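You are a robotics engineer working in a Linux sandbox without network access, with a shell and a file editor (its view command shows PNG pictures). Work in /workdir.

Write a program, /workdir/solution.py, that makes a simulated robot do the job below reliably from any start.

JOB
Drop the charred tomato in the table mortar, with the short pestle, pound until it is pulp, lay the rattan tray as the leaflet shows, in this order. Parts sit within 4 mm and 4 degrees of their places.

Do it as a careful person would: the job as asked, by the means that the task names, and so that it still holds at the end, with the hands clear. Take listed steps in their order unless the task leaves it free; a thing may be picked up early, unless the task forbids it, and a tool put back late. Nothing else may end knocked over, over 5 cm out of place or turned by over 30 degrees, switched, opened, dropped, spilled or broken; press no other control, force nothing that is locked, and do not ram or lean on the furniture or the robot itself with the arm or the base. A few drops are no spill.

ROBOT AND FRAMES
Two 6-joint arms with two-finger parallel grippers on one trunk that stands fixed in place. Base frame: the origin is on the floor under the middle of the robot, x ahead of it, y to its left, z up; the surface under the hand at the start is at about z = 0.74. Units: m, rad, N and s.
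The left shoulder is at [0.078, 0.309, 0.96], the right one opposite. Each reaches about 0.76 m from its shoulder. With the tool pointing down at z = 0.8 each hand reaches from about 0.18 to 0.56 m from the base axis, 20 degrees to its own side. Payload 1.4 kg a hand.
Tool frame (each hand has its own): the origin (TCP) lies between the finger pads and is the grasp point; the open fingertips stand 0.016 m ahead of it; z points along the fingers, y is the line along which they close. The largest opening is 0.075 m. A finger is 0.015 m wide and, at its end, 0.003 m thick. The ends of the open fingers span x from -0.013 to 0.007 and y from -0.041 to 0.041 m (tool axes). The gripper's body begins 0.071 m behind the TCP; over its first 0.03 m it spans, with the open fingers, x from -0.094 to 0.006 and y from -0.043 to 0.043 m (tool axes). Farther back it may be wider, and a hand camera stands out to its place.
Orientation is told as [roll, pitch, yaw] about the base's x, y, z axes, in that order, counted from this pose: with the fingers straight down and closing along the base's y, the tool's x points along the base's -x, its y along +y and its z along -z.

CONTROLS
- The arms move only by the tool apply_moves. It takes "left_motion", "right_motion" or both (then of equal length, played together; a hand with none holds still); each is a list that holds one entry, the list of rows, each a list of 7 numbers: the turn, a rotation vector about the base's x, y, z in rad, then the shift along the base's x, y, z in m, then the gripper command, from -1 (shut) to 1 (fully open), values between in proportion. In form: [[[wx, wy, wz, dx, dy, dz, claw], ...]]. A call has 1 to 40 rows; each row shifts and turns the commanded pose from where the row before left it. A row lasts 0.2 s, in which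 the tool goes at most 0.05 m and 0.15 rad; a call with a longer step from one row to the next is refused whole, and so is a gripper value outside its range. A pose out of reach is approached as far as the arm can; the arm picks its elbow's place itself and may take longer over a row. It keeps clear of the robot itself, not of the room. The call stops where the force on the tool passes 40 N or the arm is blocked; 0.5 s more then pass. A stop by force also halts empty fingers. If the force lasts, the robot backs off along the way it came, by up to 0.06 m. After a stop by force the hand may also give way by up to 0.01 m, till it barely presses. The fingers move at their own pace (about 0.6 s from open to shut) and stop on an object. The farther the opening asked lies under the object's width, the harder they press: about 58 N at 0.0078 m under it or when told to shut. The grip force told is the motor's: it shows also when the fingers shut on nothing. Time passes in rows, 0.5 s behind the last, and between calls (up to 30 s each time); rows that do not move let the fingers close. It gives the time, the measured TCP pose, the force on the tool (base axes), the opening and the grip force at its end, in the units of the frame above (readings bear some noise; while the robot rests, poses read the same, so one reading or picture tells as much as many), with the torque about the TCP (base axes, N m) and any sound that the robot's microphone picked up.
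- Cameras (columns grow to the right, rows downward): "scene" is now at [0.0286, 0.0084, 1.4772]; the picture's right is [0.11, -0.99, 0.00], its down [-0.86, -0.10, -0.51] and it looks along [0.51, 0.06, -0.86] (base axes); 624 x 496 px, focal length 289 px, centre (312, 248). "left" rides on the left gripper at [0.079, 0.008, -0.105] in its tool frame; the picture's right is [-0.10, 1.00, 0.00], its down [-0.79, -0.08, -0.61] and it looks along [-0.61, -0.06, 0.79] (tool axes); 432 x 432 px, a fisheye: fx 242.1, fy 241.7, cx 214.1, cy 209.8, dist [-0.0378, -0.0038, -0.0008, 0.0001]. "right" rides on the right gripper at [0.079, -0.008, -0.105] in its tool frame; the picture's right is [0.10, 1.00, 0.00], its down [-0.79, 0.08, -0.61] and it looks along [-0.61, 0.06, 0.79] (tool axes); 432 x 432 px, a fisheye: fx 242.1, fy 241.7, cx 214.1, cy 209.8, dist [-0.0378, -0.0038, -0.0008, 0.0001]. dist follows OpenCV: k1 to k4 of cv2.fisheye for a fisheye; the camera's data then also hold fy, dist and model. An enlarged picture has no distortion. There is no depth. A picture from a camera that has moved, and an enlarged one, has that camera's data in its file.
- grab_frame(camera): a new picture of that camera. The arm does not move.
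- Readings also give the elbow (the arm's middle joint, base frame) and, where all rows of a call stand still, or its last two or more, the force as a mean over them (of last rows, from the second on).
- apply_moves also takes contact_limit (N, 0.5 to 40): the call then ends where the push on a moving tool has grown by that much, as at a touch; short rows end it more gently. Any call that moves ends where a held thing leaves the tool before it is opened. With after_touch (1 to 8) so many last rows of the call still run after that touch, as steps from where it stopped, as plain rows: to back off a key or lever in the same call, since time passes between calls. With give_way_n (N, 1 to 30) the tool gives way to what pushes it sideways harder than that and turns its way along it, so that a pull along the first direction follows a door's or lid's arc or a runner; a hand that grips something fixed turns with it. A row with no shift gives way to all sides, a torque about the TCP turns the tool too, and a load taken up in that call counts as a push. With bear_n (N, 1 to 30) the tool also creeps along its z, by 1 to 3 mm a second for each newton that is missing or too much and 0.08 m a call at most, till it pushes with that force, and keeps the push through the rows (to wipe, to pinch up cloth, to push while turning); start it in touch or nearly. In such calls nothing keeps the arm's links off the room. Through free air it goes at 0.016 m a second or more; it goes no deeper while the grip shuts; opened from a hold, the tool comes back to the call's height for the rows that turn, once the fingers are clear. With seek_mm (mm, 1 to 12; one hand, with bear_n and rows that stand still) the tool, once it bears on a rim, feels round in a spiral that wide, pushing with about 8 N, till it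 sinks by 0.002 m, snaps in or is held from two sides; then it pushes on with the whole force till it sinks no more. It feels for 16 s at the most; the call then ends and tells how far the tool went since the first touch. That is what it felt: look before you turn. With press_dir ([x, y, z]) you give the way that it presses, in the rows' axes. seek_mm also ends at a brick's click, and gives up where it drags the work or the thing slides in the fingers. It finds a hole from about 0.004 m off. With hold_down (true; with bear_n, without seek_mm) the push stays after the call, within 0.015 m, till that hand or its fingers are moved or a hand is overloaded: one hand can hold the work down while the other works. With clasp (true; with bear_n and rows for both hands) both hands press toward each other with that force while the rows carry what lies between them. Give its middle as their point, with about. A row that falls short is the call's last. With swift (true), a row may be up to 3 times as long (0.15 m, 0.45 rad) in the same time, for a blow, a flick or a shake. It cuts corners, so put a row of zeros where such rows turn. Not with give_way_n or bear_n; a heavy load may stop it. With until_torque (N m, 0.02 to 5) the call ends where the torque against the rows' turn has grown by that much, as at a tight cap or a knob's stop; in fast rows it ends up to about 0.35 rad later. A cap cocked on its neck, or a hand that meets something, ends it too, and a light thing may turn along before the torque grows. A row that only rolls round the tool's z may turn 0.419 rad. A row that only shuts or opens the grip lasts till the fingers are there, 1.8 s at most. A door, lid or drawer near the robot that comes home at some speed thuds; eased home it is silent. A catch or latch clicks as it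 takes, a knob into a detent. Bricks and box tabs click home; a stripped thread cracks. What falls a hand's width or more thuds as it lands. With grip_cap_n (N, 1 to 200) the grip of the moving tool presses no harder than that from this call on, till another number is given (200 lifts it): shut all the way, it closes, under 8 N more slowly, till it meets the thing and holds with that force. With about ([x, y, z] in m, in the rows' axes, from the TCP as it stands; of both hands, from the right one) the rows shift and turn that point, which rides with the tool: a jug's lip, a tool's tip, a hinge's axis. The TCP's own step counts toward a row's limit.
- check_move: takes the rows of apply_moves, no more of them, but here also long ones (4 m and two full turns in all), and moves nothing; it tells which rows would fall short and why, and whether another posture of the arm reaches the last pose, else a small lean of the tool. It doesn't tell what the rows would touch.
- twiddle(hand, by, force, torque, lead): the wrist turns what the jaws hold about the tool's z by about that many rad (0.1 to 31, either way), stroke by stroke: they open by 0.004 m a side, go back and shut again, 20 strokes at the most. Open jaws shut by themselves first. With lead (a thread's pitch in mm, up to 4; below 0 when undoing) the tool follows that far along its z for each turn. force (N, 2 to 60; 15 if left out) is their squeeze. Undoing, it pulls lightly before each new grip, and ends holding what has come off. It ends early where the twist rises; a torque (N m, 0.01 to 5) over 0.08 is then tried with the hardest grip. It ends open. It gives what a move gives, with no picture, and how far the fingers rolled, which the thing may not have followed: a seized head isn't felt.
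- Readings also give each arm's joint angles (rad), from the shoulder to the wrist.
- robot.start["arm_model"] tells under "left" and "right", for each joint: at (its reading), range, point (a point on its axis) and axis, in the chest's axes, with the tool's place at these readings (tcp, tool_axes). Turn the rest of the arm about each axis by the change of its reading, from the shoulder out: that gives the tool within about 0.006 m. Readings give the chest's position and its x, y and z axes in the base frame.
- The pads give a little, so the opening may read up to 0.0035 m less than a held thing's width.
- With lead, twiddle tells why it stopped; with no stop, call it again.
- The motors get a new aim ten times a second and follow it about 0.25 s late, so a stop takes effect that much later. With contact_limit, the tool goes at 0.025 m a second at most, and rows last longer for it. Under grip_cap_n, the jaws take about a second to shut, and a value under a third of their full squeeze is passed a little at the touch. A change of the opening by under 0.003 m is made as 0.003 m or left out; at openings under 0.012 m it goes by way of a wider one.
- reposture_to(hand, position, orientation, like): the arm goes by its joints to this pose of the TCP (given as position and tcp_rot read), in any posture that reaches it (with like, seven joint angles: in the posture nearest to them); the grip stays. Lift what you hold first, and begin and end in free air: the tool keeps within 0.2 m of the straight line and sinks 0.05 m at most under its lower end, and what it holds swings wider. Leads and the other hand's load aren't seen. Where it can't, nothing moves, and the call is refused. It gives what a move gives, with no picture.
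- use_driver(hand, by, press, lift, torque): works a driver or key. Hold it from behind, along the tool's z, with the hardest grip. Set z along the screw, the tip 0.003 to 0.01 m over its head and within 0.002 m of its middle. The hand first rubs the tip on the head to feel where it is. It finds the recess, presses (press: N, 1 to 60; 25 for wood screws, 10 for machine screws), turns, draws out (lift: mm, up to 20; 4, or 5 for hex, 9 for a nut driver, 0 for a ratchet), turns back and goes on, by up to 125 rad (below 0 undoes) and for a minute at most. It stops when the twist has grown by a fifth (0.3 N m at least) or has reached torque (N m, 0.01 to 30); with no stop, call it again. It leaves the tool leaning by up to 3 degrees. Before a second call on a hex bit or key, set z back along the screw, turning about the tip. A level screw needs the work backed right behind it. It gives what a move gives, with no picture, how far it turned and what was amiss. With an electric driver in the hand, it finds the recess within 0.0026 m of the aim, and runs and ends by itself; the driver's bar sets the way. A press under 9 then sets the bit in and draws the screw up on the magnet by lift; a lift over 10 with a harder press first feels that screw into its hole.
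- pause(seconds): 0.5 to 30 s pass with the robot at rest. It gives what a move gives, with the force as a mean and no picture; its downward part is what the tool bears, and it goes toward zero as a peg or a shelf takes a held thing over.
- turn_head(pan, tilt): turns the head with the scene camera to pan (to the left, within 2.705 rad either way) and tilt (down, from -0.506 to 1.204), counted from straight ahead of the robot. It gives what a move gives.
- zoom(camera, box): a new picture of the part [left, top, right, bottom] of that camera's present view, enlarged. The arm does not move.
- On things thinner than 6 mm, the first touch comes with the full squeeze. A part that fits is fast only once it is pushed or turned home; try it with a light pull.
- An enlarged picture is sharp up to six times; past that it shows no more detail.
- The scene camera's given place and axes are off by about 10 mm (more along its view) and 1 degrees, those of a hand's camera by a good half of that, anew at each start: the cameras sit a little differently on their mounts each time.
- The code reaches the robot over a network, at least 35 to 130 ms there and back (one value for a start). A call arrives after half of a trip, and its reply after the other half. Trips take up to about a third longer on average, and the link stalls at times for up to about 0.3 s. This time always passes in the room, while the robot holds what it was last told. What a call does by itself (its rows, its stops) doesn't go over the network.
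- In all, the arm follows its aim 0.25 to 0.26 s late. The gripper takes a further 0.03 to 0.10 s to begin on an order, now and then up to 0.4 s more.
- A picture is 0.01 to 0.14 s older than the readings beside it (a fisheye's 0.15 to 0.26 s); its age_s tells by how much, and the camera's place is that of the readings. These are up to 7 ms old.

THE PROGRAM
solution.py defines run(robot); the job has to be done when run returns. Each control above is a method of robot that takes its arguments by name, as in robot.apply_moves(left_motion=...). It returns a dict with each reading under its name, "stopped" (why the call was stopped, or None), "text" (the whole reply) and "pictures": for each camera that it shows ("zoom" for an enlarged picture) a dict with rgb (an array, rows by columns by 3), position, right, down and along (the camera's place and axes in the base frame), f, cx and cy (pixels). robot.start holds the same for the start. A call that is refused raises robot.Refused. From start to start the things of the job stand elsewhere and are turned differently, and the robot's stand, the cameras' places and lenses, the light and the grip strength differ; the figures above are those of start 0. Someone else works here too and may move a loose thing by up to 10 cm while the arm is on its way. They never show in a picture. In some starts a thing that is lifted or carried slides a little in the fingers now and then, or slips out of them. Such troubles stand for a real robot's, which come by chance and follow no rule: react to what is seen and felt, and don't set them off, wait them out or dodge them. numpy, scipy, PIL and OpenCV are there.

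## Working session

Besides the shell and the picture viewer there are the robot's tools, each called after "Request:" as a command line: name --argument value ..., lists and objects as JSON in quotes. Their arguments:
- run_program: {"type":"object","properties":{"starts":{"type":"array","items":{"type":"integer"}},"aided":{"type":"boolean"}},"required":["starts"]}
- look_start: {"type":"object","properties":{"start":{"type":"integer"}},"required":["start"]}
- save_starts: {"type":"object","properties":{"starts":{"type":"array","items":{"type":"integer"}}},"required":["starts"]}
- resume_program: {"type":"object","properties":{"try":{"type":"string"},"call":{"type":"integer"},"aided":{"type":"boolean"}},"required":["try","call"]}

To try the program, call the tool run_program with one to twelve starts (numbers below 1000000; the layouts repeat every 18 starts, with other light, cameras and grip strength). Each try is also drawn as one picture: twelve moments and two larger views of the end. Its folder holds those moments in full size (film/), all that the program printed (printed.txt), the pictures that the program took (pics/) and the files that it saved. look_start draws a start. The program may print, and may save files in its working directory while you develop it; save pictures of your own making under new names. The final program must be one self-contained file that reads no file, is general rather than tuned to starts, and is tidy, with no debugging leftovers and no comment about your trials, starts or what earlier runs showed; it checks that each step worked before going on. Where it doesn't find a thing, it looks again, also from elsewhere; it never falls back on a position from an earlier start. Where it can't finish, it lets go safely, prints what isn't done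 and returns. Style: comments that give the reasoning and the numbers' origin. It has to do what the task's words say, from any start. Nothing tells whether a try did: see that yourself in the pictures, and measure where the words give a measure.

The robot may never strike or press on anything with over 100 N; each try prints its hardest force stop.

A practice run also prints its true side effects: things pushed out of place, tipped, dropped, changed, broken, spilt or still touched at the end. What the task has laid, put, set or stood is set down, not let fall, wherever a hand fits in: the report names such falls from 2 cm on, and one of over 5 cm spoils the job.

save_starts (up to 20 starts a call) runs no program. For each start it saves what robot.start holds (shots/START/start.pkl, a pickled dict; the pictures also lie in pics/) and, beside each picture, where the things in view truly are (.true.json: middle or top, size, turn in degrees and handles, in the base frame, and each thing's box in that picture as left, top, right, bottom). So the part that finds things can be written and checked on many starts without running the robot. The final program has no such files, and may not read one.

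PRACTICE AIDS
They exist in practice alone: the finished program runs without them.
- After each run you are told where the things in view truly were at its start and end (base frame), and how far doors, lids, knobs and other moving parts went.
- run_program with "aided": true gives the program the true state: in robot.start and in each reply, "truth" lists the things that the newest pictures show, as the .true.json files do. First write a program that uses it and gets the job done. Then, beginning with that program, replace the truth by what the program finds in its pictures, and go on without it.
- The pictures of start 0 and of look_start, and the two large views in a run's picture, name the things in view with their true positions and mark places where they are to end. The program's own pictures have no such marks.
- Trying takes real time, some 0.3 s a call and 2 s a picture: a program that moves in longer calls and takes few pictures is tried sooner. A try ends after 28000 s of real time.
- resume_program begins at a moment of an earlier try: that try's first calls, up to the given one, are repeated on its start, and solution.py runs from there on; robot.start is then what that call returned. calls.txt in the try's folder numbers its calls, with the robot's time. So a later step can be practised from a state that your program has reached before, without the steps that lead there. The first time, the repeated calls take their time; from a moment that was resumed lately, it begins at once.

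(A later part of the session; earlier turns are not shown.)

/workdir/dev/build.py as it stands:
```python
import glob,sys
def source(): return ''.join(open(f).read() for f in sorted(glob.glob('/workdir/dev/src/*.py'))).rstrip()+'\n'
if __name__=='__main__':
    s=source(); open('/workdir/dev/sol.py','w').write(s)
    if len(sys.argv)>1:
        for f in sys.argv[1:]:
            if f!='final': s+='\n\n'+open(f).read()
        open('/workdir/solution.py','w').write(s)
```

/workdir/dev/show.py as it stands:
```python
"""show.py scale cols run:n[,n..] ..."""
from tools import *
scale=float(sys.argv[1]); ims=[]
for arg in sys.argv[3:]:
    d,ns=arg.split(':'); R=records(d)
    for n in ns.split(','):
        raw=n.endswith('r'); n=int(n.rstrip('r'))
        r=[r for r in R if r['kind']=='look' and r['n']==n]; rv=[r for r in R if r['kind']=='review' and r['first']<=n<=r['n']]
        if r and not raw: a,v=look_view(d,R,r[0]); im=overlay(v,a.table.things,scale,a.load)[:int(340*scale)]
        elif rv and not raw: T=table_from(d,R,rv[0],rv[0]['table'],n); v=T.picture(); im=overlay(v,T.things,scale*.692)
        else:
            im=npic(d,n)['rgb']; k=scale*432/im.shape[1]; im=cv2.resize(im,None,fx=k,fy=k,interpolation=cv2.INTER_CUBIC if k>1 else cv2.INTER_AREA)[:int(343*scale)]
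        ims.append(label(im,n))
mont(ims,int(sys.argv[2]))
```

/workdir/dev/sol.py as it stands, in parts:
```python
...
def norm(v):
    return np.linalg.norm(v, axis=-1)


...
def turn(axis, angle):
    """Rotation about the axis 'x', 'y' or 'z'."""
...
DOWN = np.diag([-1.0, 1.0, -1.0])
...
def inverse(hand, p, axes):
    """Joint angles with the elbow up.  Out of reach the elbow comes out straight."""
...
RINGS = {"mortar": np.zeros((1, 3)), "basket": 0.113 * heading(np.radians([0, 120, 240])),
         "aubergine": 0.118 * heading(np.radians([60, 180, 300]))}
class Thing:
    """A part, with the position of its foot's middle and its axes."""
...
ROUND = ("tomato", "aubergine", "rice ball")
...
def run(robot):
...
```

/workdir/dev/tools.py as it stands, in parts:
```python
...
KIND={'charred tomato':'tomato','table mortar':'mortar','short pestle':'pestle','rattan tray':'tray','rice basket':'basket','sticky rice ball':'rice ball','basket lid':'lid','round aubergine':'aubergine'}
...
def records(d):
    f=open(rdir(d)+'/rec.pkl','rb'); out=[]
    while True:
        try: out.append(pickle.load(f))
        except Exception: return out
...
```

Request:
run_program --starts '[0,1,3,6,7,11]' --aided true

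```text
start 0: the program ran to its end; ended at 907 s after 597 calls; force stops 0; side effects: none; picture: runs/010_start0/film.png
truly, at the start (base frame, m): charred tomato middle [0.548, -0.279, 0.761], turned -68.0 degrees; table mortar middle [0.406, -0.24, 0.786], turned -88.0 degrees; short pestle middle [0.535, -0.197, 0.815], turned -88.0 degrees; rattan tray middle [0.537, 0.037, 0.783], turned -91.0 degrees; rice basket middle [0.402, 0.325, 0.779], turned -91.0 degrees; sticky rice ball middle [0.381, -0.376, 0.767], turned -88.0 degrees; basket lid middle [0.404, 0.445, 0.771], turned -91.0 degrees; round aubergine middle [0.634, -0.367, 0.762], turned -88.0 degrees; rice basket middle [0.514, 0.324, 0.779], turned -91.0 degrees; sticky rice ball middle [0.466, -0.373, 0.767], turned -88.0 degrees; basket lid middle [0.516, 0.444, 0.771], turned -91.0 degrees; round aubergine middle [0.631, -0.292, 0.762], turned -88.0 degrees; rice basket middle [0.626, 0.322, 0.779], turned -91.0 degrees; sticky rice ball middle [0.551, -0.37, 0.767], turned -88.0 degrees; basket lid middle [0.628, 0.442, 0.771], turned -91.0 degrees; round aubergine middle [0.629, -0.217, 0.762], turned -88.0 degrees
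truly, at the end (base frame, m): table mortar middle [0.54, 0.039, 0.849], turned -56.0 degrees; short pestle middle [0.535, -0.197, 0.815], turned -88.0 degrees; rattan tray middle [0.538, 0.037, 0.783], turned -91.0 degrees; rice basket middle [0.649, 0.035, 0.842], turned -119.0 degrees; basket lid middle [0.648, 0.034, 0.876], turned -163.0 degrees; round aubergine middle [0.593, -0.066, 0.825], turned -57.0 degrees; rice basket middle [0.484, 0.133, 0.842], turned -114.0 degrees; basket lid middle [0.484, 0.134, 0.876], turned -130.0 degrees; round aubergine middle [0.597, 0.139, 0.825], turned -16.0 degrees; rice basket middle [0.478, -0.058, 0.842], turned -142.0 degrees; basket lid middle [0.479, -0.059, 0.876], turned -147.0 degrees; round aubergine middle [0.42, 0.039, 0.825], turned -60.0 degrees; basket tray middle [0.515, 0.384, 0.747], turned -91.0 degrees; serving tray middle [0.503, -0.286, 0.762], turned -88.0 degrees
Looking again: stopped in row 8 (right hand): the held thing left the tool; the commanded pose is now the measured one.
Trying again: stopped in row 5 (left hand): the held thing left the tool; the commanded pose is now the measured one.

start 1: the program ran to its end; ended at 847 s after 540 calls; force stops 0; side effects: none; picture: runs/010_start1/film.png
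truly, at the start (base frame, m): charred tomato middle [0.507, -0.291, 0.761], turned -64.0 degrees; table mortar middle [0.363, -0.262, 0.786], turned -84.0 degrees; short pestle middle [0.488, -0.21, 0.815], turned -84.0 degrees; rattan tray middle [0.483, 0.04, 0.783], turned -90.0 degrees; rice basket middle [0.356, 0.338, 0.779], turned -81.0 degrees; sticky rice ball middle [0.348, -0.4, 0.767], turned -84.0 degrees; basket lid middle [0.338, 0.456, 0.771], turned -81.0 degrees; round aubergine middle [0.6, -0.372, 0.762], turned -84.0 degrees; rice basket middle [0.467, 0.355, 0.779], turned -81.0 degrees; sticky rice ball middle [0.433, -0.39, 0.767], turned -84.0 degrees; basket lid middle [0.448, 0.474, 0.771], turned -81.0 degrees; round aubergine middle [0.592, -0.297, 0.762], turned -84.0 degrees; rice basket middle [0.578, 0.372, 0.779], turned -81.0 degrees; sticky rice ball middle [0.517, -0.381, 0.767], turned -84.0 degrees; basket lid middle [0.559, 0.491, 0.771], turned -81.0 degrees; round aubergine middle [0.583, -0.223, 0.762], turned -84.0 degrees
truly, at the end (base frame, m): table mortar middle [0.486, 0.042, 0.849], turned -50.0 degrees; short pestle middle [0.487, -0.21, 0.815], turned -85.0 degrees; rattan tray middle [0.483, 0.04, 0.783], turned -90.0 degrees; rice basket middle [0.426, -0.058, 0.842], turned -135.0 degrees; basket lid middle [0.592, 0.04, 0.876], turned -137.0 degrees; round aubergine middle [0.542, 0.143, 0.825], turned 4.0 degrees; rice basket middle [0.593, 0.04, 0.842], turned -115.0 degrees; basket lid middle [0.426, 0.135, 0.876], turned -129.0 degrees; round aubergine middle [0.366, 0.043, 0.825], turned -32.0 degrees; rice basket middle [0.428, 0.136, 0.842], turned -107.0 degrees; basket lid middle [0.426,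 -0.058, 0.876], turned -147.0 degrees; round aubergine middle [0.54, -0.062, 0.825], turned -78.0 degrees; basket tray middle [0.457, 0.414, 0.747], turned -81.0 degrees; serving tray middle [0.463, -0.301, 0.762], turned -84.0 degrees
Trying again: the aubergine is not where it was.

start 3: the program ran to its end; ended at 794 s after 568 calls; force stops 0; side effects: pk lid0 is still touched; picture: runs/010_start3/film.png
truly, at the start (base frame, m): charred tomato middle [0.456, -0.244, 0.761], turned -63.0 degrees; table mortar middle [0.311, -0.217, 0.786], turned -83.0 degrees; short pestle middle [0.435, -0.163, 0.815], turned -83.0 degrees; rattan tray middle [0.413, 0.092, 0.783], turned -93.0 degrees; rice basket middle [0.307, 0.434, 0.779], turned -96.0 degrees; sticky rice ball middle [0.299, -0.355, 0.767], turned -83.0 degrees; basket lid middle [0.32, 0.554, 0.771], turned -96.0 degrees; round aubergine middle [0.55, -0.322, 0.762], turned -83.0 degrees; rice basket middle [0.419, 0.422, 0.779], turned -96.0 degrees; sticky rice ball middle [0.383, -0.344, 0.767], turned -83.0 degrees; basket lid middle [0.432, 0.541, 0.771], turned -96.0 degrees; round aubergine middle [0.54, -0.248, 0.762], turned -83.0 degrees; rice basket middle [0.53, 0.41, 0.779], turned -96.0 degrees; sticky rice ball middle [0.468, -0.333, 0.767], turned -83.0 degrees; basket lid middle [0.543, 0.529, 0.771], turned -96.0 degrees; round aubergine middle [0.531, -0.173, 0.762], turned -83.0 degrees
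truly, at the end (base frame, m): table mortar middle [0.414, 0.092, 0.849], turned -45.0 degrees; short pestle middle [0.433, -0.163, 0.815], turned -82.0 degrees; rattan tray middle [0.413, 0.092, 0.783], turned -93.0 degrees; rice basket middle [0.362, 0.191, 0.842], turned -144.0 degrees; sticky rice ball middle [0.35, -0.002, 0.842], turned -26.0 degrees; basket lid middle [0.259, 0.438, 0.958], turned -125.0 degrees; round aubergine middle [0.465, -0.016, 0.825], turned -45.0 degrees; rice basket middle [0.522, 0.086, 0.842], turned -140.0 degrees; sticky rice ball middle [0.522, 0.086, 0.842], turned -37.0 degrees; basket lid middle [0.432, 0.541, 0.771], turned -96.0 degrees; round aubergine middle [0.478, 0.19, 0.825], turned 6.0 degrees; rice basket middle [0.351, -0.003, 0.842], turned -162.0 degrees; sticky rice ball middle [0.361, 0.19, 0.842], turned -21.0 degrees; basket lid middle [0.543, 0.529, 0.771], turned -96.0 degrees; round aubergine middle [0.294, 0.098, 0.825], turned -46.0 degrees; basket tray middle [0.425, 0.482, 0.747], turned -96.0 degrees
Trying again: the fingers missed the rice ball.
Trying again: the fingers missed the rice ball.
Trying again: the fingers missed the rice ball.
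Trying again: the fingers missed the rice ball.
Not done: rice ball
Looking again: the basket is not where it was.
Looking again: the lid cannot be set down as it is held.
Trying again: the lid cannot be set down as it is held.
nd} cannot be set down as it is held")
<run_path>.Setback: the lid cannot be set down as it is held

start 6: the program ran to its end; ended at 522 s after 351 calls; force stops 0; side effects: spilled 3 ml or g; pk basket0 is still touched; something was spilt; picture: runs/010_start6/film.png
truly, at the start (base frame, m): charred tomato middle [0.547, -0.242, 0.761], turned -64.0 degrees; table mortar middle [0.403, -0.212, 0.786], turned -84.0 degrees; short pestle middle [0.529, -0.161, 0.815], turned -84.0 degrees; rattan tray middle [0.522, 0.092, 0.783], turned -91.0 degrees; rice basket middle [0.404, 0.378, 0.779], turned -89.0 degrees; sticky rice ball middle [0.388, -0.35, 0.767], turned -84.0 degrees; basket lid middle [0.402, 0.498, 0.771], turned -89.0 degrees; round aubergine middle [0.639, -0.323, 0.762], turned -84.0 degrees; rice basket middle [0.516, 0.38, 0.779], turned -89.0 degrees; sticky rice ball middle [0.472, -0.341, 0.767], turned -84.0 degrees; basket lid middle [0.514, 0.5, 0.771], turned -89.0 degrees; round aubergine middle [0.631, -0.249, 0.762], turned -84.0 degrees; rice basket middle [0.628, 0.382, 0.779], turned -89.0 degrees; sticky rice ball middle [0.557, -0.332, 0.767], turned -84.0 degrees; basket lid middle [0.626, 0.502, 0.771], turned -89.0 degrees; round aubergine middle [0.624, -0.174, 0.762], turned -84.0 degrees
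truly, at the end (base frame, m): table mortar middle [0.587, 0.096, 0.857], turned -95.0 degrees; short pestle middle [0.529, -0.16, 0.815], turned -84.0 degrees; rattan tray middle [0.522, 0.092, 0.783], turned -91.0 degrees; rice basket middle [0.266, 0.425, 0.959], turned -82.0 degrees; sticky rice ball middle [0.388, -0.35, 0.767], turned -84.0 degrees; basket lid middle [0.402, 0.498, 0.771], turned -89.0 degrees; round aubergine middle [0.576, -0.012, 0.825], turned -59.0 degrees; rice basket middle [0.516, 0.38, 0.779], turned -89.0 degrees; sticky rice ball middle [0.472, -0.341, 0.767], turned -84.0 degrees; basket lid middle [0.514, 0.5, 0.771], turned -89.0 degrees; round aubergine middle [0.585, 0.191, 0.825], turned -13.0 degrees; rice basket middle [0.628, 0.382, 0.779], turned -89.0 degrees; sticky rice ball middle [0.557, -0.332, 0.767], turned -84.0 degrees; basket lid middle [0.626, 0.502, 0.771], turned -89.0 degrees; round aubergine middle [0.404, 0.096, 0.825], turned -55.0 degrees; basket tray middle [0.515, 0.44, 0.747], turned -89.0 degrees
Trying again: the mortar is not where it was.
Trying again: the mortar is not where it was.
Trying again: the mortar is not where it was.
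Looking again: the tray is not where it was.
Looking again: the basket cannot be set down as it is held.
Trying again: the basket cannot be set down as it is held.
 cannot be set down as it is held")
<run_path>.Setback: the basket cannot be set down as it is held

start 7: the program ran to its end; ended at 612 s after 471 calls; force stops 0; side effects: pk basket0 is still touched; picture: runs/010_start7/film.png
truly, at the start (base frame, m): charred tomato middle [0.502, -0.315, 0.761], turned -70.0 degrees; table mortar middle [0.362, -0.27, 0.786], turned -90.0 degrees; short pestle middle [0.492, -0.232, 0.815], turned -90.0 degrees; rattan tray middle [0.477, 0.0, 0.783], turned -90.0 degrees; rice basket middle [0.355, 0.292, 0.779], turned -81.0 degrees; sticky rice ball middle [0.332, -0.405, 0.767], turned -90.0 degrees; basket lid middle [0.336, 0.41, 0.771], turned -81.0 degrees; round aubergine middle [0.585, -0.405, 0.762], turned -90.0 degrees; rice basket middle [0.465, 0.309, 0.779], turned -81.0 degrees; sticky rice ball middle [0.417, -0.405, 0.767], turned -90.0 degrees; basket lid middle [0.446, 0.428, 0.771], turned -81.0 degrees; round aubergine middle [0.585, -0.33, 0.762], turned -90.0 degrees; rice basket middle [0.576, 0.327, 0.779], turned -81.0 degrees; sticky rice ball middle [0.502, -0.405, 0.767], turned -90.0 degrees; basket lid middle [0.557, 0.446, 0.771], turned -81.0 degrees; round aubergine middle [0.585, -0.255, 0.762], turned -90.0 degrees
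truly, at the end (base frame, m): table mortar middle [0.48, 0.002, 0.849], turned -64.0 degrees; short pestle middle [0.492, -0.233, 0.815], turned -90.0 degrees; rattan tray middle [0.477, 0.0, 0.783], turned -90.0 degrees; rice basket middle [0.42, -0.1, 0.849], turned -92.0 degrees; sticky rice ball middle [0.332, -0.405, 0.767], turned -90.0 degrees; basket lid middle [0.336, 0.41, 0.771], turned -81.0 degrees; round aubergine middle [0.535, 0.103, 0.825], turned -10.0 degrees; rice basket middle [0.465, 0.309, 0.779], turned -81.0 degrees; sticky rice ball middle [0.417, -0.405, 0.767], turned -90.0 degrees; basket lid middle [0.446, 0.428, 0.771], turned -81.0 degrees; round aubergine middle [0.537, -0.102, 0.825], turned -65.0 degrees; rice basket middle [0.576, 0.327, 0.779], turned -81.0 degrees; sticky rice ball middle [0.502, -0.405, 0.767], turned -90.0 degrees; basket lid middle [0.557, 0.446, 0.771], turned -81.0 degrees; round aubergine middle [0.36, 0.001, 0.825], turned -60.0 degrees; serving tray middle [0.457, -0.32, 0.762], turned -90.0 degrees
Looking again: the basket does not go into its place.
Looking again: the basket does not go into its place.
Trying again: the basket does not go into its place.
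{thing.kind} does not go into its place")
<run_path>.Setback: the basket does not go into its place

start 11: the program ran to its end; ended at 296 s after 208 calls; force stops 0; side effects: pk aubergine0 is still touched; picture: runs/010_start11/film.png
truly, at the start (base frame, m): charred tomato middle [0.544, -0.427, 0.761], turned -68.0 degrees; table mortar middle [0.402, -0.386, 0.786], turned -88.0 degrees; short pestle middle [0.531, -0.344, 0.815], turned -88.0 degrees; rattan tray middle [0.527, -0.1, 0.783], turned -90.0 degrees; rice basket middle [0.403, 0.216, 0.779], turned -98.0 degrees; sticky rice ball middle [0.376, -0.522, 0.767], turned -88.0 degrees; basket lid middle [0.42, 0.335, 0.771], turned -98.0 degrees; round aubergine middle [0.629, -0.515, 0.762], turned -88.0 degrees; rice basket middle [0.514, 0.201, 0.779], turned -98.0 degrees; sticky rice ball middle [0.461, -0.519, 0.767], turned -88.0 degrees; basket lid middle [0.531, 0.32, 0.771], turned -98.0 degrees; round aubergine middle [0.627, -0.44, 0.762], turned -88.0 degrees; rice basket middle [0.625, 0.186, 0.779], turned -98.0 degrees; sticky rice ball middle [0.546, -0.517, 0.767], turned -88.0 degrees; basket lid middle [0.642, 0.304, 0.771], turned -98.0 degrees; round aubergine middle [0.625, -0.365, 0.762], turned -88.0 degrees
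truly, at the end (base frame, m): table mortar middle [0.529, -0.098, 0.849], turned -51.0 degrees; short pestle middle [0.531, -0.344, 0.815], turned -88.0 degrees; rattan tray middle [0.527, -0.1, 0.783], turned -90.0 degrees; rice basket middle [0.403, 0.216, 0.779], turned -98.0 degrees; sticky rice ball middle [0.376, -0.522, 0.767], turned -88.0 degrees; basket lid middle [0.42, 0.335, 0.771], turned -98.0 degrees; round aubergine middle [0.23, -0.458, 0.973], turned -92.0 degrees; rice basket middle [0.514, 0.201, 0.779], turned -98.0 degrees; sticky rice ball middle [0.461, -0.519, 0.767], turned -88.0 degrees; basket lid middle [0.531, 0.32, 0.771], turned -98.0 degrees; round aubergine middle [0.588, 0.002, 0.825], turned -82.0 degrees; rice basket middle [0.625, 0.186, 0.779], turned -98.0 degrees; sticky rice ball middle [0.546, -0.517, 0.767], turned -88.0 degrees; basket lid middle [0.642, 0.304, 0.771], turned -98.0 degrees; round aubergine middle [0.586, -0.203, 0.825], turned -91.0 degrees; serving tray middle [0.499, -0.433, 0.762], turned -88.0 degrees
Looking again: the aubergine cannot be set down as it is held.
Looking again: the aubergine cannot be set down as it is held.
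Trying again: the aubergine cannot be set down as it is held.
nnot be set down as it is held")
<run_path>.Setback: the aubergine cannot be set down as it is held
```

```bash
cd /workdir/dev; cat > chk.py <<'E'
"""chk.py run...: last true offsets (aided runs)"""
from tools import *
def truths(R): return [(r['n'],r['reply']['truth']) for r in R if r['kind']=='call' and r['reply'].get('truth')]
def items(t): return t['things'] if isinstance(t,dict) else t
if __name__=='__main__':
  for d in sorted(sum([glob.glob(f'/workdir/runs/{a}*') for a in sys.argv[1:]],[])):
    R=records(d); last={}
    for n,t in truths(R):
        L=[(KIND[x['name']],np.array(x['centre'])*1e3,x) for x in items(t) if x['name'] in KIND]; tr=[x for x in L if x[0]=='tray']
        if not tr: continue
        c=tr[0][1]; yaw=[r for r in R if r['kind']=='weave'][0]['tray'][2]; ax=turn('z',np.radians(tr[0][2]['yaw']+90))
        for kind in ('mortar','aubergine','basket','rice ball','lid'):
            for k,m in enumerate(RINGS.get(kind,RINGS['basket'])):
                p=c+ax@m*1e3
                for kk,q,x in L:
                    if kk==kind and norm((q-p)[:2])<15 and q[2]<{'mortar':853,'aubergine':829,'basket':848,'rice ball':848,'lid':885}[kind]:
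                        ref=last['basket',k][2] if kind in('rice ball','lid') and ('basket',k) in last else p; last[kind,k]=((q-ref)[:2],x['tilt'],q)
    print(d[14:],*[f"{kind[:3]}"+''.join(f"({last[kind,k][0][0]:.0f},{last[kind,k][0][1]:.0f}"+(f" T{last[kind,k][1]})" if last[kind,k][1] else ")") for k in range(3) if (kind,k) in last) for kind in ('mortar','aubergine','basket','rice ball','lid')])
E
python chk.py 010; cd ../runs; grep -h "blow\|redness" 010_start{0,7}/log.txt | cut -c1-70; grep -c blow 010*/log.txt | xargs;  grep -h "redness" 010*/log.txt | cut -d' ' -f4- | xargs; tail -qn1 010*/log.txt | xargs;  grep -h "DONE" 010_start{0,1,3}/log.txt
```

```text
010_start0 mor(2,2) aub(-2,1)(-0,-0)(-2,0) bas(-2,-0)(1,-3)(-2,2) ric(-1,1)(-4,-3)(-2,1) lid(-1,-1)(0,1)(1,-1)
010_start1 mor(3,2) aub(0,1)(1,3)(-2,0) bas(-3,0)(2,-2)(-0,-0) ric(-2,-1)(-3,-2)(0,0) lid(-1,0)(-2,-1)(0,0)
010_start11 mor(2,2) aub(2,-0)(0,-1) bas ric lid
010_start3 mor(1,0) aub(1,-1)(-1,-0)(-2,-3) bas(-4,-0)(0,-2)(-0,-0) ric(0,0)(-1,-1)(-1,1) lid
010_start6 mor(0,-4) aub(2,-2)(-0,2)(-3,-1) bas ric lid
010_start7 mor(3,2) aub(-1,1)(1,1)(1,0) bas(3,-2 T7)(-4,4 T9) ric lid
 59 96 redness 26
 72 119   blow [-0.8  0.9 46.1] [0.9 0.6 7.2]
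 75 122   blow [ 6.3  1.9 46.5] [1.9 0.3 7.5]
 78 126   blow [ 6.3  0.3 46.4] [ 1.6  0.5 10. ]
 82 130   blow [ 8.6  1.8 47.7] [ 2.1 -0.2  6.6]
 85 133   blow [ 7.2  2.5 47.9] [ 0.2 -0.7  7.5]
 88 136   blow [ 2.  -0.1 38.2] [-0.3 -0.2 -0.8]
 92 140   blow [ 1.3  1.1 29.2] [ 1.3 -0.1  0. ]
 95 144   blow [ 1.6  0.3 21.6] [ 0.8  0.3 -0.1]
118 170 redness 82
 62 98 redness 45
 73 118   blow [ 2.1 -0.7 47. ] [1.7 0.5 9.4]
 76 121   blow [ 5.   0.2 47.6] [ 0.  -0.5  7.1]
 79 124   blow [ 4.6  0.4 47.8] [ 1.4 -0.9  6.3]
 82 127   blow [ 3.2 -0.5 46.8] [ 1.8  0.3 11.2]
 85 130   blow [ 5.1  0.9 47.5] [0.  0.3 9.1]
 88 133   blow [ 0.7  0.5 35.5] [ 0.1 -0.1  1.2]
 92 137   blow [ 3.1  0.2 23.1] [ 0.6  0.1 -0.9]
117 165 redness 128
010_start0/log.txt:8 010_start1/log.txt:8 010_start11/log.txt:8 010_start3/log.txt:6 010_start6/log.txt:7 010_start7/log.txt:7
redness 26 82 redness 22 74 redness 40 104 redness 32 100 redness 28 93 redness 45 128
597 907 end: real 1943 cpu 118 540 847 end: real 1829 cpu 108 208 294 end: real 559 cpu 45 568 792 end: real 1522 cpu 104 351 522 end: real 1099 cpu 81 471 612 end: real 1576 cpu 79
 58 96 DONE tomato [1.3 0.6 0. ]
145 210 DONE mortar [ 1.9  1.6 -0. ]
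245 364 DONE aubergine [-1.7  0.6 -0. ] [-3.  -0.1 -0. ] [-0.   0.3 -0. ]
321 476 DONE basket [ 2.4 -2.5 -0. ] [ 1.3 -2.6 -0. ] [-1.1  0.2 -0. ]
474 708 DONE rice ball [-1.6  0.9 -0. ] [-4.1 -3.2  0. ] [-1.7  1.1  0. ]
597 907 DONE lid [ 1.2  1.3 -0. ] [ 2.1 -0.8 -0. ]
 57 96 DONE tomato [1.9 0.5 0. ]
144 215 DONE mortar [ 2.5  2.1 -0. ]
237 375 DONE aubergine [-0.9  1.1  0. ] [-2.2  0.5  0. ] [ 1.   1.9 -0. ]
314 491 DONE basket [-1.8 -0.4 -0. ] [ 1.8 -2.  -0. ] [-0.3 -0.1 -0. ]
406 629 DONE rice ball [-1.9 -0.8 -0. ] [-3.  -2.4  0. ] [-1.1 -0.2  0. ]
540 847 DONE lid [-0.6  0.4 -0. ] [ 1.1 -0.5 -0. ]
 58 94 DONE tomato [-0.8 -0.6  0. ]
136 197 DONE mortar [ 1.6 -0.4 -0. ]
297 413 DONE aubergine [ 0.2 -1.1  0. ] [-1.7 -1.8  0. ] [-0.6 -0.1  0. ]
364 511 DONE basket [-1.  -0.2 -0. ] [ 0.9 -1.7 -0. ] [ 0.1 -0.1 -0. ]
```

```bash
cd /workdir/runs; grep -v "settle\|  sight\|  look\|blow" 010_start0/log.txt | awk '$1>=321' | cut -c1-150; echo; awk '$1>=362 && $1<=410' 010_start0/log.txt | cut -c1-120
```

```text
321 476 review
321 476 DONE basket [ 2.4 -2.5 -0. ] [ 1.3 -2.6 -0. ] [-1.1  0.2 -0. ]
321 476 PICK right rice ball [ 369.  -367.6  745. ] tilt 15
325 491   gripped w 71.7 f 0.1
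328 497  PUT [ 389.3 -194.8  745. ]
329 500   !! stopped in row 8 (right hand): the held thing left the tool; the commanded pose is now the measured one ['stopped in row 8 (right hand): 
329 500 SETBACK stopped in row 8 (right hand): the held thing left the tool; the commanded pose is now the measured one
333 503 review
333 503  PUT [ 389.3 -194.8  745. ]
348 521   lower 10 [-0.6 -0.4 -0.1] F [0.1 0.8 0.6]
348 521   release off [-0.6 -0.4  1.9] lean 0.4 F [0.1 0.8 0.6]
355 530 review rice ball [ -17.  -108.7    0. ]
355 530 PICK left rice ball [ 371.8 -303.9  745. ] tilt 54
363 544   gripped w 71.7 f 0.0
365 550   !! stopped in row 5 (left hand): the held thing left the tool; the commanded pose is now the measured one ['stopped in row 5 (left hand): th
365 550 SETBACK stopped in row 5 (left hand): the held thing left the tool; the commanded pose is now the measured one
365 550  PUT [359.3 -89.8 740. ]
379 566   lower 10 [ 0.3  0.4 -2. ] F [ 0.5 -0.1  0.6]
379 566   release off [0.3 0.4 6. ] lean 0.4 F [ 0.5 -0.1  0.6]
386 576 review rice ball [  10.2 -209.4    5. ]
386 576 PICK left rice ball [ 369.9 -298.8  745. ] tilt 51
394 591   gripped w 72.4 f 0.1
397 597  PUT [639.7  41.8 821.5]
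409 613   lower 8 [-0.8  0.5 -2.9] F [ 0.8 -0.1 -1. ]
410 614   release off [ 0.3 -0.2 27.9] lean 0.8 F [-1.6  0.2 -1.2]
418 625 review basket [-1.3 -0.8 -0. ] rice ball [-3.2  0.2 -0. ]
418 625 PICK right rice ball [ 453.8 -364.3  745. ] tilt 39
424 636   gripped w 71.7 f 0.1
427 641  PUT [470.  140.9 821.5]
441 659   lower 8 [ 0.7 -0.3 -1.3] F [ 0.3 -0.1 -0.5]
441 659   release off [ 0.7 -0.3 22.7] lean 0.3 F [ 0.3 -0.1 -0.5]
449 671 review rice ball [-5.  -3.6 -0. ]
449 671 PICK right rice ball [ 538.5 -361.   745. ] tilt 15
453 679   gripped w 72.1 f 0.0
456 684  PUT [465.9 -52.  821.5]
467 699   lower 7 [-0.2 -0.1 -0.9] F [0.3 0.9 0.3]
467 699   release off [-0.2 -0.1 25.1] lean 0.4 F [0.3 0.9 0.3]
474 708 review rice ball [-2.   1.8 -0. ]
474 708 DONE rice ball [-1.6  0.9 -0. ] [-4.1 -3.2  0. ] [-1.7  1.1  0. ]
474 708 PICK left lid [389.7 453.7 745. ] tilt 54
480 718   gripped w 37.4 f 0.0
483 722  PUT [638.6  41.6 848.5]
496 739   lower 8 [ 0.4 -0.1 -1. ] F [-0.3  0.2  0. ]
496 739   release off [ 0.4 -0.1 -1. ] lean 1.7 F [-0.3  0.2  0. ]
504 747 review lid [-4.9  1.2 -0. ] LOST basket
513 773 PICK left lid [501.7 452.4 745. ] tilt 15
517 779   gripped w 36.7 f 0.4
520 784  PUT [469.4 140.  848.5]
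537 804   lower 9 [ 0.6 -0.1  1.3] F [ 0.2 -0.7  5.9]
537 804   release off [ 0.6 -0.1  1.3] lean 0.8 F [ 0.2 -0.7  5.9]
546 813 review lid [ 1.4  1.9 -0. ]
555 839 PICK left lid [613.6 451.1 745. ] tilt 30
562 849   gripped w 37.4 f 0.0
565 853  PUT [465.6 -51.1 848.5]
579 872   lower 9 [ 1.5 -1.   0.6] F [ 2.5 -1.8  2.4]
579 872   release off [ 1.5 -1.   0.6] lean 0.8 F [ 2.5 -1.8  2.4]
588 882 review
597 907 DONE lid [ 1.2  1.3 -0. ] [ 2.1 -0.8 -0. ]
597 907 end: real 1943 cpu 118

363 544   settle 3 [ 1. -3.  2.] [ 0.3 -0.4 -0.4] ang 0.2
363 544   gripped w 71.7 f 0.0
365 550   !! stopped in row 5 (left hand): the held thing left the tool; the commanded pose is now the measured one ['st
365 550 SETBACK stopped in row 5 (left hand): the held thing left the tool; the commanded pose is now the measured one
365 550  PUT [359.3 -89.8 740. ]
367 553   look [-1.2 -2.2 -1.6] [ 0.9 -0.6 -0.6] held [6.9 1.9 4. ] [ 0.  0. -0.] lean 1.1
369 555   look [0.9 0.6 0.3] [-0.  -0.   0.1] held [ 1.3 -2.2  3.3] [ 0.  0. -0.] lean 0.3
369 555   settle 0 [ 1.7 -2.2 -2.5] [ 1.7 -2.2 -2.5] ang 0.6
379 566   lower 10 [ 0.3  0.4 -2. ] F [ 0.5 -0.1  0.6]
379 566   settle 0 [ 0.3  0.4 -2. ] [ 0.3  0.4 -2. ] ang 0.8
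379 566   release off [0.3 0.4 6. ] lean 0.4 F [ 0.5 -0.1  0.6]
386 576 review rice ball [  10.2 -209.4    5. ]
386 576 PICK left rice ball [ 369.9 -298.8  745. ] tilt 51
388 585   look [ 1.5  0.8 -1.3] [0.  0.4 0.2]
388 585   sight rice ball [ 0.6 -0.9  0. ]
389 586   settle 1 [4.3 2.4 2.8] [-0.5  1.  -3.4] ang 0.4
391 588   look [-0. -1.  1.] [-1.5  1.2  0.5]
391 588   sight rice ball [ 0.6 -0.7  0. ]
394 591   settle 3 [-0.1 -1.3  7.1] [ 0.1 -0.1 -0.9] ang 0.3
394 591   gripped w 72.4 f 0.1
397 597   look [-0.5  1.6  0.9] [ 1.3 -0.4 -0.2] held [ 2.6  0.  -0.3] [ 0. -0. -0.] lean 2.8
397 597  PUT [639.7  41.8 821.5]
399 602   look [-1.  -1.8 -1.7] [-0.3 -0.7 -0.3] held [ 0.3 -0.   1.3] [ 0.  -0.  -0.1] lean 1.5
399 602   sight basket [0.1 0.5 0. ]
401 604   look [0.1 0.7 0.1] [-0.2 -0.1 -0.1] held [ 0.4 -0.6 -0.7] [ 0. -0. -0.] lean 0.6
401 604   sight basket [0.  0.1 0. ]
401 604   settle 0 [-0.1 -0.4  3.7] [-0.1 -0.4  3.7] ang 0.6
409 613   lower 8 [-0.8  0.5 -2.9] F [ 0.8 -0.1 -1. ]
410 614   settle 1 [-0.8  0.5 -2.9] [ 0.3 -0.2  1.9] ang 0.8
410 614   release off [ 0.3 -0.2 27.9] lean 0.8 F [-1.6  0.2 -1.2]
```

```bash
cd /workdir/dev; cat > raw.py <<'E'
"""raw.py run hand kind a-b ..."""
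from chk import *
d,h,kind=sys.argv[1:4]; R=records(d)
for rng in sys.argv[4:]:
  a,b=map(int,rng.split('-')); pos=np.zeros(3)
  for r in R:
    if r['kind']!='call': continue
    o=r['reply']; pos=np.array(o.get(h+'_position',pos))
    if a<=r['n']<=b:
        s=f"{r['n']} "
        if h+'_motion' in r['args']: m=np.array(r['args'][h+'_motion'][0]); s+=f"{len(m)} rows {np.round(m[:,3:6].sum(0)*1e3,1)} open {(m[0,6]+1)*37.5:.0f} -> {np.round(pos*1e3,1)} w {o[h+'_grip_width']*1e3:.1f} f {o[h+'_grip_force']} F {o[h+'_ft_force']} t {o['time']} {(o['stopped'] or '')[:18]} {[l for l in o['text'].split(chr(10)) if 'heard' in l] or ''}"
        L=[x for x in items(o.get('truth') or []) if KIND.get(x['name'])==kind]
        if L: x=min(L,key=lambda x:norm(x['centre']-pos)); s+=f" TRUE {x['centre']} tilt {x['tilt']}"
        if len(s)>5: print(s)
E
python raw.py 010_start0 right "rice ball" 324-331 424-428; python raw.py 010_start0 left "rice ball" 363-367 394-398;  grep -n "SETB" ../runs/010_start3/log.txt | cut -c1-80
```

```text
324 5 rows [ -3.4  -0.3 -36. ] open 72 -> [ 379.8 -374.2  780.8] w 71.7 f 0.1 F [-0.4, -0.1, 0.4] t 491.4   TRUE [0.381, -0.376, 0.767] tilt 0
325  TRUE [0.381, -0.376, 0.767] tilt 0
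326 8 rows [0. 0. 0.] open 0 -> [ 379.1 -374.4  779.2] w 51.4 f 3.2 F [-0.5, 0.5, 0.8] t 495.4   TRUE [0.381, -0.375, 0.767] tilt 0
327 5 rows [ 0.2  0.1 35.2] open 0 -> [ 375.5 -372.7  809.6] w 51.4 f 3.0 F [-0.8, 0.2, -2.0] t 497.0   TRUE [0.377, -0.374, 0.796] tilt 1
328  TRUE [0.377, -0.374, 0.796] tilt 1
329 10 rows [ 23.7 169.4  34.5] open 0 -> [ 402.5 -206.8  847.4] w 39.5 f 0.1 F [3.0, 0.5, 0.6] t 499.8 stopped in row 8 (  TRUE [0.384, -0.312, 0.767] tilt 0
330 14 rows [-136.9 -259.   130.5] open 0 -> [ 265.1 -465.2  977.4] w 0.0 f 0.0 F [-0.5, 1.3, 0.3] t 503.3   TRUE [0.384, -0.312, 0.767] tilt 0
331  TRUE [0.384, -0.312, 0.767] tilt 0
424 2 rows [-1.5  0.2 -1.7] open 72 -> [ 464.2 -370.9  777.6] w 71.7 f 0.1 F [-0.1, -0.6, 0.3] t 635.5   TRUE [0.466, -0.373, 0.767] tilt 0
425 8 rows [0. 0. 0.] open 0 -> [ 464.1 -370.8  777.4] w 50.8 f 7.3 F [-0.2, -0.6, 1.1] t 639.1   TRUE [0.466, -0.372, 0.767] tilt 0
426 5 rows [ 0.6  0.1 35.1] open 0 -> [ 457.1 -369.6  802.9] w 50.8 f 7.0 F [-0.1, 0.2, -0.9] t 640.7   TRUE [0.459, -0.37, 0.791] tilt 2
427  TRUE [0.459, -0.37, 0.791] tilt 2
428 23 rows [ 22.9 497.5 121. ] open 0 -> [487.3 125.1 929.9] w 50.8 f 7.3 F [-0.2, 0.2, -0.9] t 646.5   TRUE [0.486, 0.128, 0.914] tilt 1
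363 2 rows [ 0.4 -0.4  2.7] open 72 -> [ 378.3 -316.8  790.1] w 71.7 f 0.0 F [-1.5, 0.0, -0.2] t 544.4   TRUE [0.384, -0.312, 0.767] tilt 0
364 8 rows [0. 0. 0.] open 0 -> [ 378.2 -317.   791.1] w 51.4 f 4.9 F [0.9, -1.0, 0.2] t 548.0   TRUE [0.384, -0.312, 0.767] tilt 0
365 5 rows [ 0.2  1.3 35.2] open 0 -> [ 377.7 -315.2  826.2] w 35.7 f 0.1 F [-4.8, 8.4, 0.7] t 550.2 stopped in row 5 (  TRUE [0.382, -0.307, 0.767] tilt 0
366 11 rows [-10.  213.1  23. ] open 0 -> [ 369.2 -102.8  846.6] w 0.0 f 0.1 F [0.1, -1.8, -0.8] t 553.4   TRUE [0.382, -0.307, 0.767] tilt 0
367  TRUE [0.382, -0.307, 0.767] tilt 0
394 2 rows [ 0.7 -2.   4.8] open 72 -> [ 377.  -312.7  791.4] w 72.4 f 0.1 F [0.5, 0.7, 0.9] t 591.4   TRUE [0.382, -0.307, 0.767] tilt 0
395 8 rows [0. 0. 0.] open 0 -> [ 377.1 -312.5  792.6] w 51.8 f 2.6 F [-0.6, 1.0, 0.2] t 595.0   TRUE [0.382, -0.305, 0.767] tilt 0
396 5 rows [ 0.4  1.  35. ] open 0 -> [ 374.9 -308.   814.6] w 51.8 f 2.1 F [-3.7, 4.9, -1.9] t 596.6   TRUE [0.38, -0.301, 0.789] tilt 2
397  TRUE [0.38, -0.301, 0.789] tilt 2
398 21 rows [277.2 343.2  97.6] open 0 -> [650.4  32.  910.2] w 50.8 f 7.6 F [3.2, -1.2, -0.8] t 602.3   TRUE [0.65, 0.034, 0.893] tilt 3
284:414 583 SETBACK the fingers missed the rice ball
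308:438 615 SETBACK the fingers missed the rice ball
332:462 646 SETBACK the fingers missed the rice ball
356:486 678 SETBACK the fingers missed the rice ball
407:561 788 SETBACK the basket is not where it was
410:565 792 SETBACK the lid cannot be set down as it is held
413:568 792 SETBACK the lid cannot be set down as it is held
415:568 792 SETBACK the lid cannot be set down as it is held
```

```bash
cd /workdir/dev; cat > slides.py <<'E'
from tools import *
for d in sorted(sum([glob.glob(f'/workdir/runs/{a}*') for a in sys.argv[1:]],[])):
    out=[]
    for r in records(d):
        if r['kind']=='look' and r['arm']['hold'] and r['before']['arm']['hold']:
            a,b=r['before']['arm']['hold'],r['arm']['hold']; dp=(Thing(*b).middle-Thing(*a).middle)*1e3; dr=np.degrees(np.cross(a[2][:,2],b[2][:,2]))
            if norm(dp)>(6 if a[0] in('tomato','mortar','pestle') else 3) or norm(dr)>(7 if a[0]=='mortar' else 4): out.append(f"{r['n']}{a[0][:3]}{np.round(dp).astype(int)}{np.round(dr).astype(int) if a[0] not in ROUND else ''}".replace('  ',' ').replace('[ ','['))
    print(d[14:],*out)
E
python slides.py 010; python raw.py 010_start3 right "rice ball" 413-414 438-438 462-462;  grep -v "settle\|  sight\|  look\|blow" ../runs/010_start3/log.txt | awk '$1>=364 && $1<=430' | cut -c1-150;  awk '$1>=552 && $1<=565' ../runs/010_start3/log.txt | cut -c1-120; awk '$1>=192 && $1<=199' ../runs/010_start11/log.txt | cut -c1-120
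```

```text
010_start0 126mor[-1 -4 -2][6 0 -4] 154aub[-3 1 -1] 252bas[-1 2 -3][-1 0 1] 279bas[-3 0 -2][3 -1 -2] 308bas[-6 1 0][-4 0 2] 335ric[1 -2 -2] 337ric[9 6 2] 367ric[7 2 4] 369ric[1 -2 3] 427ric[-1 1 3] 456ric[-3 -1 -4]
010_start1 249bas[-3 0 -2][2 0 -1] 276bas[-5 -1 -2][4 -1 -2] 300bas[-4 1 0][-3 -1 2] 321ric[-3 0 3] 323ric[1 0 -3] 356ric[-1 0 3]
010_start11 176aub[2 1 -4] 201aub[4 0 -5]
010_start3 227aub[-2 0 3] 306bas[-3 0 -1][3 0 -1] 326bas[-4 -1 -2][4 0 -2] 348bas[-4 1 -1][-4 -2 2] 371ric[-2 0 2] 373ric[1 -1 -3] 501ric[1 0 -3]
010_start6 144mor[-1 -5 -6][4 -1 -2] 173aub[-4 1 0] 225aub[6 0 -2] 229aub[1 0 -3] 259aub[2 0 -4] 330bas[-4 0 -3][2 -2 -1] 332bas[15  5 -33][-1 3 1] 334bas[6  3 -16][-4 -9 2]
010_start7 178aub[-4 0 -2] 182aub[-2 0 3] 287bas[4 4 -5][-1 1 1] 295bas[5 3 0][-3 12 2] 318bas[-7 -5 3][3 -11 -2] 352bas[5 6 -8][-2 3 2] 361bas[-3 -2 2][-2 -1 2] 375bas[-2 -3 5][2 -3 -2] 426bas[3 3 -5][-1 1 1] 434bas[-1 -1 -2][-4 2 3] 448bas[-7 -5 7][2 1 -2]
413 5 rows [0. 0. 0.] open 45 -> [ 297.1 -352.8  809.5] w 44.6 f 0.0 F [-0.6, 0.2, 0.7] t 581.3   TRUE [0.299, -0.355, 0.767] tilt 0
414 6 rows [-0.3  0.5 56. ] open 45 -> [ 294.4 -350.9  862.2] w 44.6 f 0.1 F [-0.4, -0.8, -0.2] t 583.1   TRUE [0.299, -0.355, 0.767] tilt 0
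438 6 rows [-0.3  0.5 55.9] open 45 -> [ 296.4 -351.8  862.2] w 44.3 f 0.0 F [0.2, -0.2, -1.1] t 614.7   TRUE [0.299, -0.355, 0.767] tilt 0
462 6 rows [-0.2  0.5 56. ] open 45 -> [ 294.8 -352.9  860. ] w 43.7 f 0.1 F [0.7, 0.7, -0.3] t 646.3   TRUE [0.299, -0.355, 0.767] tilt 0
364 511 review
364 511 DONE basket [-1.  -0.2 -0. ] [ 0.9 -1.7 -0. ] [ 0.1 -0.1 -0. ]
364 511 PICK right rice ball [ 390.1 -325.1  745. ] tilt 39
368 518   gripped w 72.2 f 0.0
371 524  PUT [525.5 105.  821.5]
383 540   lower 7 [-0.2 -0.1 -4.4] F [-1.3 -1.1 -0.6]
386 543   release off [ 0.7 -0.1 27. ] lean 0.2 F [-0.9 -0.7 -1.6]
394 554 review basket [-3.   0.2 -0. ] rice ball [-4.1  0.6 -0. ]
394 554 PICK right rice ball [ 306.1 -337.3  745. ] tilt 30
397 561   !! None []
399 562   !! None []
400 563   !! None []
401 564   !! None []
402 565   !! None []
403 565   !! None []
404 566   !! None []
405 567   !! None []
406 568   !! None []
407 568   !! None []
408 569   !! None []
409 570   !! None []
410 571   !! None []
410 571   gripped w 71.6 f 0.0
411 577   release off [-218.1 -442.8  -77.8] lean 0.1 F [-0.1  0.   1.1]
414 583 SETBACK the fingers missed the rice ball
418 586 review rice ball [ 2.3 -0.3  0. ]
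418 586 PICK right rice ball [ 306.6 -338.   743.7] tilt 30
421 593   !! None []
423 594   !! None []
424 595   !! None []
425 595   !! None []
426 596   !! None []
427 597   !! None []
428 598   !! None []
429 598   !! None []
430 599   !! None []
553 773   look [-1.9  0.5 -1. ] [-0.1 -0.5 -0.3]
553 773   sight lid [-2.  -0.2  0. ]
553 773   settle 0 [2.1 1.2 1.8] [2.1 1.2 1.8] ang 1.1
555 776   look [0.9 1.1 0.9] [-2.7  1.1 -0.1]
555 776   sight lid [0.3 0.1 0. ]
556 777   settle 1 [-1.   0.9  0.5] [0.4 0.7 0.4] ang 0.9
556 777   gripped w 37.2 f 0.0
559 781   look [-2.9  0.7 -2.2] [ 1.6 -0.9  0.1] held [-0.5 -1.1  0.3] [ 1.4  0.3 -0.7] lean 1.3
559 781  PUT [522.3 105.1 848.5]
561 788   look [ 0.9  6.6 -7.7] [-1.5  0.5  3.1] held [-0.8  0.3 -1.5] [-0.4 -1.4  0.2] lean 2.6
561 788 SETBACK the basket is not where it was
565 792 review
565 792  PUT [522.3 105.1 848.5]
565 792 SETBACK the lid cannot be set down as it is held
192 278   look [-1.2 -0.8  1.9] [ 0.1 -0.4  0.1]
192 278   sight aubergine [1.1 0.2 0. ]
192 278   settle 0 [-2.  -2.3  3.4] [-2.  -2.3  3.4] ang 0.7
194 280   look [-0.3 -0.1 -1.6] [0.7 0.6 0.1]
194 280   sight aubergine [ 2.1 -0.2  0. ]
198 284   settle 4 [-2.4  0.2  0.8] [-0.   0.6 -1.7] ang 0.4
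198 284   gripped w 55.8 f 0.1
```

```bash
cd /workdir/dev; python - <<'E'
from tools import *
for r in records('010_start3'):
    if r['kind']=='call' and r['n'] in (397,399,410):
        o=r['reply']; print([l for l in o['text'].split('\n') if 'reach' in l],o['right_joint angles'],o['right_elbow'])
        rl,pt,yw=o['right_tcp_rot']; q=inverse('right',np.array(o['right_position']),turn('z',yw)@turn('y',pt)@turn('x',rl)@DOWN); print(q,o['right_position'],o['right_tcp_rot'])
E
python show.py 1.15 3 010_start3:555,561 010_start7:287,295 010_start6:144,225 010_start11:194,201 010_start0:456
```

```text
["right hand out of reach, approached as far as the arm can: row 2 (row 2: the arm would meet the robot's body; short by 0.011 m and 0.0 rad)"] [-0.272, -0.127, 0.0, 2.733, 0.019, 1.471, -0.073] [0.047, -0.296, 1.2218]
[-0.27 -0.13  1.16 -1.55  0.1   0.08] [0.2977, -0.3527, 0.8113] [0.058, -0.52, -0.187]
["right hand out of reach, approached as far as the arm can: row 1 (row 1: the arm would meet the robot's body; short by 0.028 m and 0.0 rad)"] [-0.272, -0.127, 0.0, 2.733, 0.019, 1.471, -0.073] [0.047, -0.296, 1.2218]
[-0.27 -0.13  1.16 -1.55  0.1   0.07] [0.2977, -0.3527, 0.8112] [0.057, -0.52, -0.189]
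["right hand out of reach, approached as far as the arm can: row 1 (row 1: the arm would meet the robot's body; short by 0.029 m and 0.0 rad)"] [-0.271, -0.126, 0.0, 2.735, 0.019, 1.471, -0.073] [0.0479, -0.297, 1.2219]
[-0.27 -0.12  1.16 -1.55  0.1   0.07] [0.2974, -0.3523, 0.8108] [0.058, -0.518, -0.187]
```

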